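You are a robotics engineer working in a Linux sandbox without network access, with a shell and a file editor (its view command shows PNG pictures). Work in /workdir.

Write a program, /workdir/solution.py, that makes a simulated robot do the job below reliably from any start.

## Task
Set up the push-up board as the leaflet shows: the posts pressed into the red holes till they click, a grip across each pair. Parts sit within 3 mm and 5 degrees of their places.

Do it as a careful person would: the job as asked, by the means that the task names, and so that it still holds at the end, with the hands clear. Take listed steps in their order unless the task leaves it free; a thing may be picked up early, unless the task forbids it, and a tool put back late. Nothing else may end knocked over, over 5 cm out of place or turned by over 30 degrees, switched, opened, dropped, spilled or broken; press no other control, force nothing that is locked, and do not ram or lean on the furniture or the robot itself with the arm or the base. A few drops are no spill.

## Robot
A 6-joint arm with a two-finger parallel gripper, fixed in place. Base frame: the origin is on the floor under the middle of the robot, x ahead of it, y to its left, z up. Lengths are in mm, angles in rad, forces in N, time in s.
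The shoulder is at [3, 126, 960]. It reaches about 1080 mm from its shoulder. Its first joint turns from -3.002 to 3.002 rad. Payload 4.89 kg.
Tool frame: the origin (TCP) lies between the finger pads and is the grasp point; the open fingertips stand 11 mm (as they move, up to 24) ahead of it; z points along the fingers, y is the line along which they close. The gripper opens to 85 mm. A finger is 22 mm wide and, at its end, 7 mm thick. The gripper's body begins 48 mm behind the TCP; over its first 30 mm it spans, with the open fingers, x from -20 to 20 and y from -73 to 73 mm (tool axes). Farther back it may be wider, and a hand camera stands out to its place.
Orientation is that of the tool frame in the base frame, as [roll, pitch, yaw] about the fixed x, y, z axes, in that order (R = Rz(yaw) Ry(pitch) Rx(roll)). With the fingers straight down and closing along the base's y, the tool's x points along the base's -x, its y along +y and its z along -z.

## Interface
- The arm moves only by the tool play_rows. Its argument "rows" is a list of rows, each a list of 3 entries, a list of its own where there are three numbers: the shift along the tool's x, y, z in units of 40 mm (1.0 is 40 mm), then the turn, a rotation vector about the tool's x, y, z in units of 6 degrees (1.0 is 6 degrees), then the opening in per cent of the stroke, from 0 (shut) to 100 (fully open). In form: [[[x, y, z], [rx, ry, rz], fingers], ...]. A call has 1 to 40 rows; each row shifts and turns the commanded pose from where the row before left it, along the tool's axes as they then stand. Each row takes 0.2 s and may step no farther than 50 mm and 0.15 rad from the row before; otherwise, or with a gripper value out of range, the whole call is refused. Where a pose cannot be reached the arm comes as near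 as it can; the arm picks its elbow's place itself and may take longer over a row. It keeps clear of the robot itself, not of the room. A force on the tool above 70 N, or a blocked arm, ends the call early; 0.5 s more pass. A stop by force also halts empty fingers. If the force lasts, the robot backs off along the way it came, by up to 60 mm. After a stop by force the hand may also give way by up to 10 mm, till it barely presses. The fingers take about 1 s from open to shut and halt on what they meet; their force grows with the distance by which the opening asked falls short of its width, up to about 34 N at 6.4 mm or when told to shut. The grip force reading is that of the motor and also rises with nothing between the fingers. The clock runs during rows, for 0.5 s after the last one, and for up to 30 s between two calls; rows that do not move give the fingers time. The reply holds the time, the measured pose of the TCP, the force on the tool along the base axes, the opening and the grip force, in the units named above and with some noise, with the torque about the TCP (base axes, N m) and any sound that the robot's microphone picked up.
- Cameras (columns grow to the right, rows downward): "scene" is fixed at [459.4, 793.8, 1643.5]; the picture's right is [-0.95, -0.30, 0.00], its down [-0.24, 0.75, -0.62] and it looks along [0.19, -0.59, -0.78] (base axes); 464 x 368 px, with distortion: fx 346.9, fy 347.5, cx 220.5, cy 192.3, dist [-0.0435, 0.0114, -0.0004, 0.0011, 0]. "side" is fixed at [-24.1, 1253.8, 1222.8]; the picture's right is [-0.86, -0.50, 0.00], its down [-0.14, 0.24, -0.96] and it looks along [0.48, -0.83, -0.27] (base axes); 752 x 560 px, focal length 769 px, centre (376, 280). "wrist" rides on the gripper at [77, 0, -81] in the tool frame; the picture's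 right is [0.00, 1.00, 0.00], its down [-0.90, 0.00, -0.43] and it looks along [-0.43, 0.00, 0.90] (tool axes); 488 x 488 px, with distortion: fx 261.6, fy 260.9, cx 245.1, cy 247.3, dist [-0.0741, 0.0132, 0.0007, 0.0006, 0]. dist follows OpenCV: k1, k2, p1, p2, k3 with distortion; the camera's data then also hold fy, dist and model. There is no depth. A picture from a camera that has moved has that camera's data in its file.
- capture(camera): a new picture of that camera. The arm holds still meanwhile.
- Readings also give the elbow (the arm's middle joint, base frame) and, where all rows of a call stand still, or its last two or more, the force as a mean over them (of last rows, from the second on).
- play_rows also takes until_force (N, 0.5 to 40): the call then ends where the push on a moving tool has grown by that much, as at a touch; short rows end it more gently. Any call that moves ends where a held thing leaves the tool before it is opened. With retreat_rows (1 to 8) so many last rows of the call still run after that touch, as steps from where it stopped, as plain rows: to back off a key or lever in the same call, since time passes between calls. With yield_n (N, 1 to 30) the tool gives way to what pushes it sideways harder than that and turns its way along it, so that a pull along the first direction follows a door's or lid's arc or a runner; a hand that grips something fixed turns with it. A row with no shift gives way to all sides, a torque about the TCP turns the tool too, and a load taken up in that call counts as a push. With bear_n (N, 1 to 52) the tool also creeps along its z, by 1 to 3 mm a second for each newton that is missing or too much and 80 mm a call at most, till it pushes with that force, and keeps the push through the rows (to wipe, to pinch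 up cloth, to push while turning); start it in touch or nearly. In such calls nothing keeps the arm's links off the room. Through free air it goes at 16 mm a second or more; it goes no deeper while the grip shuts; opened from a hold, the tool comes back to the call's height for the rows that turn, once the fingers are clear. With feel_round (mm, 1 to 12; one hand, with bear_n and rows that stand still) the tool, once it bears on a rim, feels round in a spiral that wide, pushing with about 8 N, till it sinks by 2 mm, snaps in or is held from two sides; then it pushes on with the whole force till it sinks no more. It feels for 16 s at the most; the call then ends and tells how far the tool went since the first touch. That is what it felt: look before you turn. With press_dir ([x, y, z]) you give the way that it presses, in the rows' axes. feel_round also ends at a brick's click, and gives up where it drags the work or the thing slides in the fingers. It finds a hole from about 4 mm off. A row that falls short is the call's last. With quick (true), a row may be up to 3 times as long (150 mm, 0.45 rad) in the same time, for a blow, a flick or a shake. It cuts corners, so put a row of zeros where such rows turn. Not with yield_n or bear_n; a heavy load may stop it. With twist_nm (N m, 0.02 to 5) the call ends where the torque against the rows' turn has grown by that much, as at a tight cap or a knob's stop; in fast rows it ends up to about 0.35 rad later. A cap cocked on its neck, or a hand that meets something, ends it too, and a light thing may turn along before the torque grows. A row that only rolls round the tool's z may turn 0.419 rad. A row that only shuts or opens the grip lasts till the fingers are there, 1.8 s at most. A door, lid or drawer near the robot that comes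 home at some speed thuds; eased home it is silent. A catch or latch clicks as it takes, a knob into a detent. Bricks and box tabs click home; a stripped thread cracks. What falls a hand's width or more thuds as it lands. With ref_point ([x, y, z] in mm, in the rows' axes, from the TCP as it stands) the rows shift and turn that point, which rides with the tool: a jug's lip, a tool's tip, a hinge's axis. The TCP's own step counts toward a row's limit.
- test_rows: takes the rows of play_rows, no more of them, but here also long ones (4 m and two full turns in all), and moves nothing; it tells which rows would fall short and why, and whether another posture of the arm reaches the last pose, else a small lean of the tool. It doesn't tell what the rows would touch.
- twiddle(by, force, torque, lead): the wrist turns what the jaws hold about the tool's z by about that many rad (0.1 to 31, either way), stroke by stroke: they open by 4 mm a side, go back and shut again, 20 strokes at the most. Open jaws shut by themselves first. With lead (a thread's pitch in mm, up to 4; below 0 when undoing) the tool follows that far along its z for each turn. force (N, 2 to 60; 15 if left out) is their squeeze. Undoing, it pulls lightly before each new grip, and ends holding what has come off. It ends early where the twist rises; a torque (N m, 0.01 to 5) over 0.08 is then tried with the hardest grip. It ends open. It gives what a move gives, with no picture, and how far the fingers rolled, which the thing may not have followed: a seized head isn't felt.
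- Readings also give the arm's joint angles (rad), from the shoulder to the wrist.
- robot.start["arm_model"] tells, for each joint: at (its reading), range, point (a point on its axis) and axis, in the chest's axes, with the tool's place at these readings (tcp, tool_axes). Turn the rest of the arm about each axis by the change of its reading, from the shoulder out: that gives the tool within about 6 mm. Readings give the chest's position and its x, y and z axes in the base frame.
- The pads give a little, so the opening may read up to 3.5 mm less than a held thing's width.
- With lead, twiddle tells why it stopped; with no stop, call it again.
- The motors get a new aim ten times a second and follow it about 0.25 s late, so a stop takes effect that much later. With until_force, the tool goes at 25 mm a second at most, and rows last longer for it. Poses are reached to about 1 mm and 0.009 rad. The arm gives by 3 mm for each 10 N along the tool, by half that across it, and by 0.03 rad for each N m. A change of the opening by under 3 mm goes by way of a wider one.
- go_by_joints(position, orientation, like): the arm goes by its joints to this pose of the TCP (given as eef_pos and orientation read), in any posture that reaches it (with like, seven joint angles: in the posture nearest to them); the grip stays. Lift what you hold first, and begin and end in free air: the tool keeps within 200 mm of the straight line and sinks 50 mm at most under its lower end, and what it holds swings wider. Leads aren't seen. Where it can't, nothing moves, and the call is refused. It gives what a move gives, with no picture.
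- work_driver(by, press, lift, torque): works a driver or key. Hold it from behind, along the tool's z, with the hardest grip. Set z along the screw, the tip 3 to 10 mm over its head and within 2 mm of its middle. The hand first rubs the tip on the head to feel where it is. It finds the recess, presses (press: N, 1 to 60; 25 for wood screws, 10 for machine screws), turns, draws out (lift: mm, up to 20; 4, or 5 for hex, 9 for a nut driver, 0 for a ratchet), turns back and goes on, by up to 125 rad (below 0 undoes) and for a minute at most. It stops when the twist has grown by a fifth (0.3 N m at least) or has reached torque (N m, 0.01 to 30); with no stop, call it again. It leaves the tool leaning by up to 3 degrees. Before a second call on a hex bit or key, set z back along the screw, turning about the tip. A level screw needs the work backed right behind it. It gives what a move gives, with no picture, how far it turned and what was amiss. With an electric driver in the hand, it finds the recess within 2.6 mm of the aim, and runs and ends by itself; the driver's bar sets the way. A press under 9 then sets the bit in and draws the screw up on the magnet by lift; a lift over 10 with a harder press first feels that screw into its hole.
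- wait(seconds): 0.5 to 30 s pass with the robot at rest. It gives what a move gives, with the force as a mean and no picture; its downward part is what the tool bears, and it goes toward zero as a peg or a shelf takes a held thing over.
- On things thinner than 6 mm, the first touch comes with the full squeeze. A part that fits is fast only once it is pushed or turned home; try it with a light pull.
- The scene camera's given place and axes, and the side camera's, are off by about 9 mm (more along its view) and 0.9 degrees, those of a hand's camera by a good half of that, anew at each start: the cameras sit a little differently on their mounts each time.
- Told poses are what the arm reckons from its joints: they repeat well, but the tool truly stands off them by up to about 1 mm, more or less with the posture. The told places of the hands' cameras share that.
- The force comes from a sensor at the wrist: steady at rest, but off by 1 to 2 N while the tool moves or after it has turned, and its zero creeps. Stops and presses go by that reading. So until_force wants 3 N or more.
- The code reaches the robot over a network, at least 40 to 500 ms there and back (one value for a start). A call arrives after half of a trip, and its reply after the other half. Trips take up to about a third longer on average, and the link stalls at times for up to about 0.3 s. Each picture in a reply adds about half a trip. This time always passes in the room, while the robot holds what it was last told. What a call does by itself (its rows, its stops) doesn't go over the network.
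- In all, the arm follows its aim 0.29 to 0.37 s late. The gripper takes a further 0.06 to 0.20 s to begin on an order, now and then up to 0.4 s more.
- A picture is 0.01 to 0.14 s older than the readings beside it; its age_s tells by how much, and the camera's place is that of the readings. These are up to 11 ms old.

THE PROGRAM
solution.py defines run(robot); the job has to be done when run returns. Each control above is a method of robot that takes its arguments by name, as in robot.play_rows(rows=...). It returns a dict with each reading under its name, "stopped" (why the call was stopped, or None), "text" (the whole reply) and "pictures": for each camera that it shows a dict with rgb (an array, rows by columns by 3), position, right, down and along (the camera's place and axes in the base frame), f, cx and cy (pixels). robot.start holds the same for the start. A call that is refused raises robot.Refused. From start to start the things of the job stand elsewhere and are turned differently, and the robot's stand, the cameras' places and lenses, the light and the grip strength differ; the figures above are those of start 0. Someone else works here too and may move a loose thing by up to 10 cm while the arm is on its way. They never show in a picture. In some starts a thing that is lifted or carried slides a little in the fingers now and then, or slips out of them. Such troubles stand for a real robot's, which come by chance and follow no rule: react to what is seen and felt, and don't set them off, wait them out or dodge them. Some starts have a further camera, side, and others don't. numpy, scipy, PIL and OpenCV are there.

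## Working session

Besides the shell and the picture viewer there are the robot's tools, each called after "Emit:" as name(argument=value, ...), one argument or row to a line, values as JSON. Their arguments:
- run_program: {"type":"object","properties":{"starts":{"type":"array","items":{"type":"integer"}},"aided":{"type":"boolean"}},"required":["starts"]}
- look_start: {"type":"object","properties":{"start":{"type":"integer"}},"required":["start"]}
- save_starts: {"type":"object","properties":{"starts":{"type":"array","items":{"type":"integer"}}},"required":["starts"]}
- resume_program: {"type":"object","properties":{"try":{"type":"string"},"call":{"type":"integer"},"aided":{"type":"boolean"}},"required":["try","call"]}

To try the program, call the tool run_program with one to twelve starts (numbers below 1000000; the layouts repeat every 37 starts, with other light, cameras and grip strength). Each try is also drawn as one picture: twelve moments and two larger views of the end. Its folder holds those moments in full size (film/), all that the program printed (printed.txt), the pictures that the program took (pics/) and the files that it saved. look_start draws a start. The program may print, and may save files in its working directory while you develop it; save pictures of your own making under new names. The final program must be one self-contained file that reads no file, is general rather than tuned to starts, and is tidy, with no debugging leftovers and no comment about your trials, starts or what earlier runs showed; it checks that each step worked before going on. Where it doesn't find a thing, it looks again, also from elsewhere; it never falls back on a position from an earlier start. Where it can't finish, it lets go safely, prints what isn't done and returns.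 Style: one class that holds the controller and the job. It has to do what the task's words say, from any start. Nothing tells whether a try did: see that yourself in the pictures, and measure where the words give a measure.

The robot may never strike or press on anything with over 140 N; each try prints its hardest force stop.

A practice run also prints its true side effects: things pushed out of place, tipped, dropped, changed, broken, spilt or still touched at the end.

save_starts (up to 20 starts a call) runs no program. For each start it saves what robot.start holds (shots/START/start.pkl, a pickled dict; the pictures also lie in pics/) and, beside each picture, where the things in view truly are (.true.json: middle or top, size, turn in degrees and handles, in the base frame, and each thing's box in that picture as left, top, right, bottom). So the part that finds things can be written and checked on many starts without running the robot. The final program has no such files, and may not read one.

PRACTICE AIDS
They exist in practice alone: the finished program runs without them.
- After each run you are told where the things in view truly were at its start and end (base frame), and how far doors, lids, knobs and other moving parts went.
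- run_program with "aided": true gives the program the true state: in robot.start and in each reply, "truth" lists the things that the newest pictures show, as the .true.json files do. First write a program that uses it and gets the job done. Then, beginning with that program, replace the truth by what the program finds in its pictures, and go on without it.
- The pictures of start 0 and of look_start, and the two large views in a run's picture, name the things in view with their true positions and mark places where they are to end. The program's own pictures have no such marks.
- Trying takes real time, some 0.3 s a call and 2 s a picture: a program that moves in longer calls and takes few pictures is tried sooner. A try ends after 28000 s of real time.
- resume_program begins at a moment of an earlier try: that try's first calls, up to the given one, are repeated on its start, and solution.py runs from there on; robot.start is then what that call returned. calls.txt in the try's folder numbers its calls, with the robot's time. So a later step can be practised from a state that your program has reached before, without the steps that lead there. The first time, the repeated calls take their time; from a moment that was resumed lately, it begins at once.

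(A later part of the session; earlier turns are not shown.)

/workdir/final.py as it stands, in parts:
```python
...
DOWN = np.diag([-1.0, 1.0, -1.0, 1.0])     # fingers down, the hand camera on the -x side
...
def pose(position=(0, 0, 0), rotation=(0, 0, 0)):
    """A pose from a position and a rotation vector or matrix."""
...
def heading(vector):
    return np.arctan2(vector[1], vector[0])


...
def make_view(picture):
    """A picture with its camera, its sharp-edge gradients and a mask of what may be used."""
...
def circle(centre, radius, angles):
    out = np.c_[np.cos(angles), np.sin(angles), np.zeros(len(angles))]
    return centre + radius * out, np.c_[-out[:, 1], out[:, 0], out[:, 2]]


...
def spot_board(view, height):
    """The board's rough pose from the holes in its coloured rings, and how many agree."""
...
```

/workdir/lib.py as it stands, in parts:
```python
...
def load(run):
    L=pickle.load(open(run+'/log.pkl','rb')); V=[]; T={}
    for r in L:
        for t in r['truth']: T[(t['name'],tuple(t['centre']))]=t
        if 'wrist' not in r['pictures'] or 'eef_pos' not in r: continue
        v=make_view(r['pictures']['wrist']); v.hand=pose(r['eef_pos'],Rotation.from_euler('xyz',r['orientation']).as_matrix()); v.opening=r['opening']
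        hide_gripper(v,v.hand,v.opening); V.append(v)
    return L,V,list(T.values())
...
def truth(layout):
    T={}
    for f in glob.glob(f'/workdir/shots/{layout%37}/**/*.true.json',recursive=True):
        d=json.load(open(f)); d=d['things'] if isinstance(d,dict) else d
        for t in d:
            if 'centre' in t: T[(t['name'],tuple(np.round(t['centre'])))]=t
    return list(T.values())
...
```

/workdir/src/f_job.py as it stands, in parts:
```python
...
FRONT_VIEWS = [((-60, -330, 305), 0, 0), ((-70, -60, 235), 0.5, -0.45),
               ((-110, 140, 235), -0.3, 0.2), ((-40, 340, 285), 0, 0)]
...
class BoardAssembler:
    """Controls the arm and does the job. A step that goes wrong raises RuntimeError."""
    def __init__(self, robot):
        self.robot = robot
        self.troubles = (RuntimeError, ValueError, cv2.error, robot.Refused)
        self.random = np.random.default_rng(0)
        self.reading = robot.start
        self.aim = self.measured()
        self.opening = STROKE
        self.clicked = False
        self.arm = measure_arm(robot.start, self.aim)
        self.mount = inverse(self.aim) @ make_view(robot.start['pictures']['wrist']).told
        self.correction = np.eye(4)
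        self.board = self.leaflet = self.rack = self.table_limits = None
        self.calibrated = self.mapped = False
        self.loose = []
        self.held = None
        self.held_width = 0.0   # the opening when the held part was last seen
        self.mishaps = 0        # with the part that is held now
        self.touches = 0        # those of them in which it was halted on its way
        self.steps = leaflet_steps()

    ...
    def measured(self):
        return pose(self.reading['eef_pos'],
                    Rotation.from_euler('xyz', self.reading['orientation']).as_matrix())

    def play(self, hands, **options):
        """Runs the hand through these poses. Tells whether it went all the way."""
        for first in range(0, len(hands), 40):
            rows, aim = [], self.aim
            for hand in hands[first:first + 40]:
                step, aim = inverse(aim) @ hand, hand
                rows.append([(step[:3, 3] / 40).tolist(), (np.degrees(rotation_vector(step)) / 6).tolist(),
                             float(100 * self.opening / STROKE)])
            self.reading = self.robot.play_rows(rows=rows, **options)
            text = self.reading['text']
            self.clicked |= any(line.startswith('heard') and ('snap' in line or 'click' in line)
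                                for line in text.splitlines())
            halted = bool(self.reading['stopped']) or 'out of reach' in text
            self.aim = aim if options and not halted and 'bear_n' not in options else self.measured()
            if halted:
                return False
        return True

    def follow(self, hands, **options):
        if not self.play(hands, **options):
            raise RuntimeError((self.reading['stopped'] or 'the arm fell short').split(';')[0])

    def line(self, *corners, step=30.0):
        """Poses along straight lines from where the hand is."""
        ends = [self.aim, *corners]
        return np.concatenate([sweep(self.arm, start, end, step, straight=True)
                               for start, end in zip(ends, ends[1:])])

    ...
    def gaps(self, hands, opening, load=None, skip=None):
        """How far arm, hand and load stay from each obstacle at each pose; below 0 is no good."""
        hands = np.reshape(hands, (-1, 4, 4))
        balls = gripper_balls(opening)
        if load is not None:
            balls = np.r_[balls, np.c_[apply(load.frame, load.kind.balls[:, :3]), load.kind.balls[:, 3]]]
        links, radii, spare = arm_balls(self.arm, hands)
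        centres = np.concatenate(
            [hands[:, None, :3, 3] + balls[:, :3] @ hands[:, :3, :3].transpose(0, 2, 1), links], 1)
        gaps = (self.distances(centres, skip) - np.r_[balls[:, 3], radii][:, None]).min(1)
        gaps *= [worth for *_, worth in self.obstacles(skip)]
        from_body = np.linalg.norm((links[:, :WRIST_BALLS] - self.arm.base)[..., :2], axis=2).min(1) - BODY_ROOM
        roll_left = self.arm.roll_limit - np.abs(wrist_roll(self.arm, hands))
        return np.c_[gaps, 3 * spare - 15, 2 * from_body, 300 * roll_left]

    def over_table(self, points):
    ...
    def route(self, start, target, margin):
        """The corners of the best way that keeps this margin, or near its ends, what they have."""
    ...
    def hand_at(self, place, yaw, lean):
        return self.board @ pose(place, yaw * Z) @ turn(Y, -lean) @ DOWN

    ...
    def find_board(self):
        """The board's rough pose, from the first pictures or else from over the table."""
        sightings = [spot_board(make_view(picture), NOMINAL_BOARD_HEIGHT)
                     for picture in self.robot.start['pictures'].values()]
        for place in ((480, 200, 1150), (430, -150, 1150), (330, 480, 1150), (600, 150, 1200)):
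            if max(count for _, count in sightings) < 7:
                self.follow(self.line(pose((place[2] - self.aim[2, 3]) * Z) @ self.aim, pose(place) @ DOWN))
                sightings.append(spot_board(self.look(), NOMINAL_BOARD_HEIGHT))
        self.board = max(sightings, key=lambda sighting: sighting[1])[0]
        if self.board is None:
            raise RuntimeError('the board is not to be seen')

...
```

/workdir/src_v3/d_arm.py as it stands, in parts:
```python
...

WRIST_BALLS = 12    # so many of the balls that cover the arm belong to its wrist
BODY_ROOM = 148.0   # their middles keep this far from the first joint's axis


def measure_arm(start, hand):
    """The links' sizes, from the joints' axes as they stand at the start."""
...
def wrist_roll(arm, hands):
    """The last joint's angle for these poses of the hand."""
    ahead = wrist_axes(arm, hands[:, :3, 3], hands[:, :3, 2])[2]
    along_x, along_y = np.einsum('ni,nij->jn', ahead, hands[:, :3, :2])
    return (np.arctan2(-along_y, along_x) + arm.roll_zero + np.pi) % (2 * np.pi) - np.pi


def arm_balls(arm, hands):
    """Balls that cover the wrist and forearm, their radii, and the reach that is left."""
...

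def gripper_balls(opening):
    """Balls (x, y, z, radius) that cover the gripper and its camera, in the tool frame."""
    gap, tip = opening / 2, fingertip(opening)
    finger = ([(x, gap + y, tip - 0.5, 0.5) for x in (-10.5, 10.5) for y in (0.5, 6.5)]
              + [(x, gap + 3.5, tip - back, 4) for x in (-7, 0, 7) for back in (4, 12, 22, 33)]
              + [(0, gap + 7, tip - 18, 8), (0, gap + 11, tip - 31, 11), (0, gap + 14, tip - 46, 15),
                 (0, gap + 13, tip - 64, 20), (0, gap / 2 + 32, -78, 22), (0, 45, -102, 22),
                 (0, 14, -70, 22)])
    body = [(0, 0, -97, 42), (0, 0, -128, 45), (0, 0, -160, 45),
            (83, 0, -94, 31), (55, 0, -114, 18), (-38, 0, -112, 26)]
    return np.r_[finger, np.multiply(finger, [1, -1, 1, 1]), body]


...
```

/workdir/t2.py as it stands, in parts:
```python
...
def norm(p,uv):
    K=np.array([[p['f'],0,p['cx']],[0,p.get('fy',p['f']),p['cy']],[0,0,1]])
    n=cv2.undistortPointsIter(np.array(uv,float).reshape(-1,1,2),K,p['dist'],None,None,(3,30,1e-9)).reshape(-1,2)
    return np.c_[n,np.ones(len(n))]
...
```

```bash
cd /workdir && python3 - <<'E'
def sub(a,b,f='src/f_job.py'):
    s=open(f).read(); assert s.count(a)==1,(f,a,s.count(a)); open(f,'w').write(s.replace(a,b))
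sub('''WRIST_BALLS = 12    # so many of the balls that cover the arm belong to its wrist
BODY_ROOM = 148.0   # their middles keep this far from the first joint's axis


''','','src/d_arm.py')
sub('''def gripper_balls(opening):''','''def body_room(arm, balls):
    """How far the wrist stays from the stand, and the elbow from what is behind it on the right."""
    wrist, elbow = balls[:, :12] - arm.base, balls[:, -1] - arm.base
    return np.c_[np.linalg.norm(wrist[..., :2], axis=2).min(1) - 148,
                 np.maximum(elbow[:, 0] + 140, elbow[:, 1] - 45)]


def gripper_balls(opening):''','src/d_arm.py')
sub('''        from_body = np.linalg.norm((links[:, :WRIST_BALLS] - self.arm.base)[..., :2], axis=2).min(1) - BODY_ROOM
        roll_left = self.arm.roll_limit - np.abs(wrist_roll(self.arm, hands))
        return np.c_[gaps, 3 * spare - 15, 2 * from_body, 300 * roll_left]
''','''        from_barred = np.linalg.norm(links[:, :1] - self.barred, axis=2) - 25
        roll_left = self.arm.roll_limit - np.abs(wrist_roll(self.arm, hands))
        return np.c_[gaps, 3 * spare - 15, 2 * body_room(self.arm, links), from_barred, 300 * roll_left]
''')
sub('''            halted = bool(self.reading['stopped']) or 'out of reach' in text
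''','''            if 'out of reach' in text:
                self.bar(hands)
            halted = bool(self.reading['stopped']) or 'out of reach' in text
''')
sub('''    def follow(self, hands''','''    def bar(self, hands):
        """Notes where the wrist could not go on this way, so that later ways keep off it."""
        wrists = arm_balls(self.arm, np.array([*hands, self.measured()]))[0][:, 0]
        nearest = np.linalg.norm(wrists[:-1] - wrists[-1], axis=1).argmin()
        self.barred = np.r_[self.barred, wrists[None, min(nearest + 1, len(hands) - 1)]]

    def follow(self, hands''')
sub("        self.loose = []\n        self.held = None\n","        self.barred = np.empty((0, 3))\n        self.loose = []\n        self.held = None\n")
sub('''        for place in ((480, 200, 1150), (430, -150, 1150), (330, 480, 1150), (600, 150, 1200)):
            if max(count for _, count in sightings) < 7:
                self.follow(self.line(pose((place[2] - self.aim[2, 3]) * Z) @ self.aim, pose(place) @ DOWN))
''','''        for bearing in (0.4, 0.0, -0.4, 0.8):
            if max(count for _, count in sightings) < 7:
                arc = np.linspace(heading(self.aim[:3, 3] - self.arm.base), bearing, 6)
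                places = circle(self.arm.base + 190 * Z, 480, arc)[0]
                self.follow(self.line(*(pose(place) @ DOWN for place in places)))
''')
E
cat > t34.py <<'E'
from lib import *
import os
for n in sorted(int(x) for x in os.listdir('shots')):
    st=pickle.load(open(f'shots/{n}/start.pkl','rb'))
    S={k:spot_board(make_view(p),764) for k,p in st['pictures'].items()}
    b,c=max(S.values(),key=lambda s:s[1])
    tb=[t for k in (n,) for t in truth(k) if 'board' in t['name']]
    err=(b[:2,3]-tb[0]['centre'][:2]).round() if tb and b is not None else None
    J=BoardAssembler(SimpleNamespace(start=st,Refused=KeyError)); J.board=b
    r=J.route(J.aim,J.hand_at(*FRONT_VIEWS[0]),35)
    if len(r)!=1 or S['scene'][1]<9 or err is None or abs(err).max()>35: print(n,{k:int(s[1]) for k,s in S.items()},err,[c[:3,3].round().tolist() for c in [J.aim]+r])
st=pickle.load(open(f'shots/204/start.pkl','rb'))
for az in (80,90,100,110,120):
  for r in (400,450,520,620):
    J=BoardAssembler(SimpleNamespace(start=st,Refused=KeyError)); J.board=pose((530,100,764))
    J.aim=pose((60+r*np.cos(np.radians(az)),r*np.sin(np.radians(az)),1000))@DOWN
    print(az,r,J.gaps(J.aim,85).min().round(),[[c[:3,3].round().astype(int).tolist() for c in J.route(J.aim,J.hand_at(*FRONT_VIEWS[0]),m)] for m in (35,12)])
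E
python3 t34.py
```

```text
1 {'scene': 8, 'wrist': 7, 'side': 0} [ 13. -14.] [[627.0, 13.0, 1047.0], [582.0, -94.0, 1069.0]]
2 {'scene': 12, 'wrist': 9, 'side': 12} None [[363.0, 271.0, 1079.0], [622.0, -182.0, 1069.0]]
8 {'scene': 8, 'wrist': 10, 'side': 0} [-5. -0.] [[519.0, 211.0, 1028.0], [564.0, -180.0, 1069.0]]
9 {'scene': 12, 'wrist': 6, 'side': 9} None [[328.0, 420.0, 1035.0], [580.0, -134.0, 1069.0]]
10 {'scene': 12, 'wrist': 0, 'side': 0} None [[288.0, 437.0, 1003.0], [580.0, -92.0, 1069.0]]
11 {'scene': 5, 'wrist': 6, 'side': 12} [-0. -0.] [[350.0, 360.0, 1008.0], [470.0, -230.0, 1069.0]]
12 {'scene': 12, 'wrist': 7, 'side': 10} None [[627.0, -141.0, 1078.0], [602.0, -123.0, 1069.0]]
13 {'scene': 9, 'wrist': 6, 'side': 12} None [[308.0, 363.0, 1030.0], [639.0, -246.0, 1069.0]]
14 {'scene': 12, 'wrist': 6, 'side': 6} None [[411.0, -136.0, 1066.0], [531.0, -48.0, 1069.0]]
17 {'scene': 12, 'wrist': 7, 'side': 8} None [[558.0, -52.0, 1069.0], [674.0, -82.0, 1069.0]]
18 {'scene': 12, 'wrist': 0, 'side': 6} None [[455.0, -217.0, 1068.0], [654.0, -160.0, 1069.0]]
20 {'scene': 7, 'wrist': 5, 'side': 12} None [[337.0, 305.0, 1043.0], [636.0, -137.0, 1069.0]]
23 {'scene': 12, 'wrist': 0, 'side': 12} None [[172.0, 418.0, 1090.0], [379.0, 232.0, 1080.0], [561.0, -50.0, 1069.0]]
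24 {'scene': 10, 'wrist': 0, 'side': 11} None [[383.0, 482.0, 1065.0], [513.0, -181.0, 1069.0]]
25 {'scene': 12, 'wrist': 7, 'side': 8} None [[493.0, -128.0, 1054.0], [609.0, -144.0, 1069.0]]
32 {'scene': 0, 'wrist': 11, 'side': 11} [-4.  8.] [[426.0, 265.0, 1047.0], [568.0, -222.0, 1069.0]]
35 {'scene': 10, 'wrist': 0, 'side': 0} None [[338.0, 513.0, 992.0], [522.0, -163.0, 1069.0]]
204 {'scene': 12, 'wrist': 0, 'side': 8} [  8. -27.] [[89.0, 502.0, 1031.0], [229.0, 461.0, 1038.0], [529.0, -57.0, 1069.0]]
301 {'scene': 12, 'wrist': 0, 'side': 9} [ 2. 18.] [[216.0, 385.0, 1000.0], [343.0, 257.0, 1021.0], [524.0, -113.0, 1069.0]]
303 {'scene': 8, 'wrist': 0, 'side': 8} [-5.  7.] [[372.0, 447.0, 984.0], [614.0, -172.0, 1069.0]]
305 {'scene': 11, 'wrist': 6, 'side': 8} None [[458.0, -182.0, 1079.0], [588.0, -136.0, 1069.0]]
306 {'scene': 10, 'wrist': 6, 'side': 7} None [[440.0, -30.0, 1000.0], [570.0, -87.0, 1069.0]]
308 {'scene': 8, 'wrist': 6, 'side': 11} None [[477.0, -131.0, 1026.0], [562.0, -102.0, 1069.0]]
309 {'scene': 11, 'wrist': 0, 'side': 11} None [[490.0, 392.0, 1019.0], [628.0, -250.0, 1069.0]]
310 {'scene': 11, 'wrist': 0, 'side': 0} None [[462.0, 254.0, 1024.0], [580.0, -78.0, 1069.0]]
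311 {'scene': 8, 'wrist': 0, 'side': 0} [-26.  16.] [[228.0, 436.0, 1006.0], [491.0, -164.0, 1069.0]]
312 {'scene': 0, 'wrist': 9, 'side': 8} [-10.  -5.] [[406.0, 339.0, 1055.0], [507.0, -134.0, 1069.0]]
313 {'scene': 11, 'wrist': 11, 'side': 8} None [[539.0, 103.0, 1062.0], [666.0, -78.0, 1069.0]]
314 {'scene': 10, 'wrist': 9, 'side': 12} None [[525.0, 196.0, 1032.0], [675.0, -185.0, 1069.0]]
316 {'scene': 5, 'wrist': 10, 'side': 11} None [[492.0, 372.0, 1068.0], [615.0, -132.0, 1069.0]]
319 {'scene': 12, 'wrist': 12, 'side': 12} None [[540.0, 238.0, 1040.0], [592.0, -38.0, 1069.0]]
80 400 -85.0 [[[261, 331, 1012], [470, -230, 1069]], [[308, 244, 1021], [470, -230, 1069]]]
80 450 -0.0 [[[267, 374, 1011], [470, -230, 1069]], [[267, 374, 1011], [470, -230, 1069]]]
80 520 118.0 [[[242, 401, 1012], [470, -230, 1069]], [[335, 184, 1032], [470, -230, 1069]]]
80 620 283.0 [[[470, -230, 1069]], [[470, -230, 1069]]]
90 400 -96.0 [[], []]
90 450 -59.0 [[[233, 415, 1010], [470, -230, 1069]], [[233, 415, 1010], [470, -230, 1069]]]
90 520 67.0 [[[241, 460, 1011], [470, -230, 1069]], [[298, 356, 1021], [470, -230, 1069]]]
90 620 242.0 [[[265, 391, 1022], [470, -230, 1069]], [[324, 267, 1032], [470, -230, 1069]]]
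100 400 -80.0 [[], []]
100 450 -60.0 [[], []]
100 520 12.0 [[[205, 503, 1011], [470, -230, 1069]], [[205, 503, 1011], [470, -230, 1069]]]
100 620 190.0 [[[352, 324, 1032], [470, -230, 1069]], [[218, 427, 1021], [470, -230, 1069]]]
110 400 -53.0 [[], []]
110 450 -50.0 [[], []]
110 520 -46.0 [[], []]
110 620 130.0 [[], [[190, 448, 1021], [190, 448, 1309], [470, -230, 1309], [470, -230, 1069]]]
120 400 -15.0 [[], []]
120 450 -30.0 [[], []]
120 520 -62.0 [[], []]
120 620 63.0 [[], []]
```

```bash
cd /workdir && cat build.sh && wc -l src/*.py && cat src/a_head.py src/b_geo.py
```

```text
#!/bin/bash
cd /workdir; cat src/[a-f]_*.py > final.py
if [ "$1" = final ]; then cp final.py solution.py; else cat final.py src/z_dev.py > solution.py; fi
python3 -m py_compile solution.py && wc -l solution.py
   46 src/a_head.py
   50 src/b_geo.py
  454 src/c_vision.py
  100 src/d_arm.py
  202 src/e_parts.py
  737 src/f_job.py
   74 src/z_dev.py
 1663 total
"""Sets up the push-up board: two posts in each pair of red holes, a grip across each pair.

Things are found by matching their edges in the wrist camera's pictures. Poses are 4 x 4
matrices in the base frame; lengths are in mm, angles in rad.
"""
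from itertools import chain, product
from types import SimpleNamespace

import cv2
import numpy as np
from scipy.ndimage import maximum_filter
from scipy.optimize import least_squares
from scipy.spatial.transform import Rotation

X, Y, Z = np.eye(3)
DOWN = np.diag([-1.0, 1.0, -1.0, 1.0])     # fingers down, the hand camera on the -x side
STROKE = 85.0
TABLE_DEPTH = 620.0     # how far behind the table's front edge things are sought

# Board: origin in the middle of its top, y along it, x toward the leaflet.
BOARD_SIZE = np.array([190.0, 560.0, 24.0])
RINGS = np.array([(x, side * y, 0.0) for side in (1, -1) for x, y in (
    (55, 242.7), (-55, 242.7), (55, 174.8), (-55, 174.8), (43.9, 35), (-33.9, 112.5))])
RING_COLOURS = ['red', 'red', 'blue', 'blue', 'yellow', 'yellow'] * 2
RING_RADIUS, HOLE_RADIUS = 24.6, 13.0

# Post: origin at the end of its peg, z toward its spigot; the profile is (z, radius).
POST_PROFILE = np.array([(0, 10.5), (2, 12.3), (18, 12.3), (18.01, 19), (24, 19), (30, 16),
                         (74, 16), (74.01, 8.5), (85.7, 8.5), (88, 6.6)])
POST_LENGTH, PEG_LENGTH, SHOULDER, POST_WIDTH = 88.0, 18.0, 74.0, 35.5
POST_LYING_TILT = np.radians(93.4)      # it rests on its flange and its shoulder

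# Grip: origin in its middle, x along it, the sockets facing -z.
GRIP_HALF = np.array([74.0, 17.0, 17.0])
GRIP_BOXES = np.array([     # middle, half size and rounding of the socket block, its cap, the bar
    (55, 0, -8.5, 18.5, 16.7, 8.5, 1), (55, 0, 8.5, 18.8, 16.8, 8.5, 4.3),
    (0, 0, -1, 36.5, 16.2, 16, 9)])
GRIP_WIDTH = 34.0
TIPPING = np.radians(35)    # tilted this far on an edge, it falls back onto its face

# Wooden rack: origin in its middle, x along it.
RACK_HALF = np.array([130.0, 23.0, 9.0])

# Leaflet: origin in the middle of its front bottom edge, x toward its back.
LEAFLET_WIDTH, LEAFLET_LENGTH, LEAFLET_DEPTH, LEAFLET_LEAN = 420.0, 305.0, 193.0, np.radians(30)


# ---------------------------------------------------------------- geometry

def pose(position=(0, 0, 0), rotation=(0, 0, 0)):
    """A pose from a position and a rotation vector or matrix."""
    result = np.eye(4)
    rotation = np.asarray(rotation, float)
    result[:3, :3] = rotation if rotation.ndim == 2 else cv2.Rodrigues(rotation)[0]
    result[:3, 3] = position
    return result


def turn(axis, angle):
    return pose(rotation=np.asarray(axis, float) * angle)


def inverse(frame):
    return pose(-frame[:3, 3] @ frame[:3, :3], frame[:3, :3].T)


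def apply(frame, points):
    return np.asarray(points, float) @ frame[:3, :3].T + frame[:3, 3]


def unit(vectors):
    return vectors / np.maximum(np.linalg.norm(vectors, axis=-1, keepdims=True), 1e-9)


def rotation_vector(frame):
    return Rotation.from_matrix(frame[:3, :3]).as_rotvec()


def heading(vector):
    return np.arctan2(vector[1], vector[0])


def box_distance(points, half):
    """Signed distance from a box about the origin."""
    beyond = np.abs(points) - half
    return np.linalg.norm(np.maximum(beyond, 0), axis=-1) + np.minimum(beyond.max(-1), 0)


def box_corners(low, high):
    return np.array(list(product(*zip(low, high))), float)


def fingertip(opening):
    """How far the fingertips stand ahead of the TCP."""
    return np.interp(opening, [0, 20, 40, 60, 85], [24, 23.7, 22, 18.5, 11])
```

```bash
cd /workdir && cat src/d_arm.py
```

```text
# ---------------------------------------------------------------- the arm's shape

def measure_arm(start, hand):
    """The links' sizes, from the joints' axes as they stand at the start."""
    model, chest = start['arm_model'], pose(start['chest position'], np.transpose(start['chest axes']))
    points, axes = apply(chest, model['point']), np.array(model['axis']) @ chest[:3, :3].T
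    left = axes[1]
    arm = SimpleNamespace(
        base=np.r_[points[0, :2], points[1, 2]],
        upper=np.linalg.norm(np.cross(points[3] - points[1], left)),
        fore=np.linalg.norm(np.cross(points[4] - points[3], left)),
        fore_offset=(points[4] - points[0]) @ left, offset=(points[5] - points[0]) @ left,
        wrist=abs((points[6] - points[5]) @ axes[5]),
        hand=(apply(chest, model['tcp']) - points[5]) @ hand[:3, 2],
        roll_limit=min(np.abs(model['range'][6])) - 0.12, roll_zero=0.0)
    arm.roll_zero = model['at'][6] - wrist_roll(arm, hand[None])[0]
    return arm


def wrist_axes(arm, positions, pointing):
    """The wrist's centre, the arm's left and the way from the second wrist joint to the centre."""
    centres = positions - arm.hand * pointing
    flat = (centres - arm.base) @ [1, 1j, 0]
    swing = np.angle(flat) - np.arcsin(np.minimum(arm.offset / np.abs(flat), 1))
    left = np.c_[-np.sin(swing), np.cos(swing), np.zeros(len(swing))]
    return centres, left, unit(np.cross(pointing, left))


def wrist_roll(arm, hands):
    """The last joint's angle for these poses of the hand."""
    ahead = wrist_axes(arm, hands[:, :3, 3], hands[:, :3, 2])[2]
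    along_x, along_y = np.einsum('ni,nij->jn', ahead, hands[:, :3, :2])
    return (np.arctan2(-along_y, along_x) + arm.roll_zero + np.pi) % (2 * np.pi) - np.pi


def arm_balls(arm, hands):
    """Balls that cover the wrist and forearm, their radii, and the reach that is left."""
    centres, left, ahead = wrist_axes(arm, hands[:, :3, 3], hands[:, :3, 2])
    second = centres - arm.wrist * ahead
    first = second - (arm.offset - arm.fore_offset) * left
    shoulder = arm.base + arm.fore_offset * left
    span = np.linalg.norm(first - shoulder, axis=1, keepdims=True)
    way = (first - shoulder) / span
    along = np.minimum((arm.upper ** 2 - arm.fore ** 2 + span ** 2) / (2 * span), arm.upper)
    elbow = shoulder + along * way + np.sqrt(arm.upper ** 2 - along ** 2) * np.cross(way, left)
    links = [(centres - 25 * hands[:, :3, 2], centres + 45 * hands[:, :3, 2], 3, 52),
             (second - 25 * ahead, centres, 4, 52), (first - 35 * left, second, 5, 52),
             (elbow, first, 9, 54), (elbow - 30 * left, elbow + 160 * left, 4, 75)]
    balls = np.concatenate([np.linspace(one, other, count, axis=1) for one, other, count, _ in links], 1)
    radii = np.concatenate([np.full(count, radius) for _, _, count, radius in links])
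    return balls, radii, arm.upper + arm.fore - span[:, 0]


def body_room(arm, balls):
    """How far the wrist stays from the stand, and the elbow from what is behind it on the right."""
    wrist, elbow = balls[:, :12] - arm.base, balls[:, -1] - arm.base
    return np.c_[np.linalg.norm(wrist[..., :2], axis=2).min(1) - 148,
                 np.maximum(elbow[:, 0] + 140, elbow[:, 1] - 45)]


def gripper_balls(opening):
    """Balls (x, y, z, radius) that cover the gripper and its camera, in the tool frame."""
    gap, tip = opening / 2, fingertip(opening)
    finger = ([(x, gap + y, tip - 0.5, 0.5) for x in (-10.5, 10.5) for y in (0.5, 6.5)]
              + [(x, gap + 3.5, tip - back, 4) for x in (-7, 0, 7) for back in (4, 12, 22, 33)]
              + [(0, gap + 7, tip - 18, 8), (0, gap + 11, tip - 31, 11), (0, gap + 14, tip - 46, 15),
                 (0, gap + 13, tip - 64, 20), (0, gap / 2 + 32, -78, 22), (0, 45, -102, 22),
                 (0, 14, -70, 22)])
    body = [(0, 0, -97, 42), (0, 0, -128, 45), (0, 0, -160, 45),
            (83, 0, -94, 31), (55, 0, -114, 18), (-38, 0, -112, 26)]
    return np.r_[finger, np.multiply(finger, [1, -1, 1, 1]), body]


def sweep(arm, start, end, step, straight=False):
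    """Poses from after start to end, close enough together for one row each.

    Unless straight, the hand rolls the way round that keeps the last joint in its range.
    """
    ends = np.array([start, end])
    relative = rotation_vector(inverse(start) @ end)
    count = max(int(np.ceil(np.linalg.norm(end[:3, 3] - start[:3, 3]) / step)), 1)
    while True:
        shares = np.linspace(0, 1, count + 1)[:, None]
        hands = np.tile(np.eye(4), (count + 1, 1, 1))
        hands[:, :3, 3] = start[:3, 3] + shares * (end - start)[:3, 3]
        if straight:
            hands[:, :3, :3] = start[:3, :3] @ Rotation.from_rotvec(shares * relative).as_matrix()
        else:
            pointing = unit(start[:3, 2] + shares * (end - start)[:3, 2])
            roll = np.linspace(*wrist_roll(arm, ends), count + 1)[:, None] - arm.roll_zero
            ahead = wrist_axes(arm, hands[:, :3, 3], pointing)[2]
            across = np.cos(roll) * ahead + np.sin(roll) * np.cross(pointing, ahead)
            hands[:, :3, :3] = np.stack([across, np.cross(pointing, across), pointing], -1)
        cosines = (np.einsum('nij,nij->n', hands[1:, :3, :3], hands[:-1, :3, :3]) - 1) / 2
        largest = np.arccos(np.clip(cosines.min(), -1, 1))
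        if largest < 0.14:
            return hands[1:]
        count = max(count + 1, int(min(largest / 0.14, 8) * count))
```

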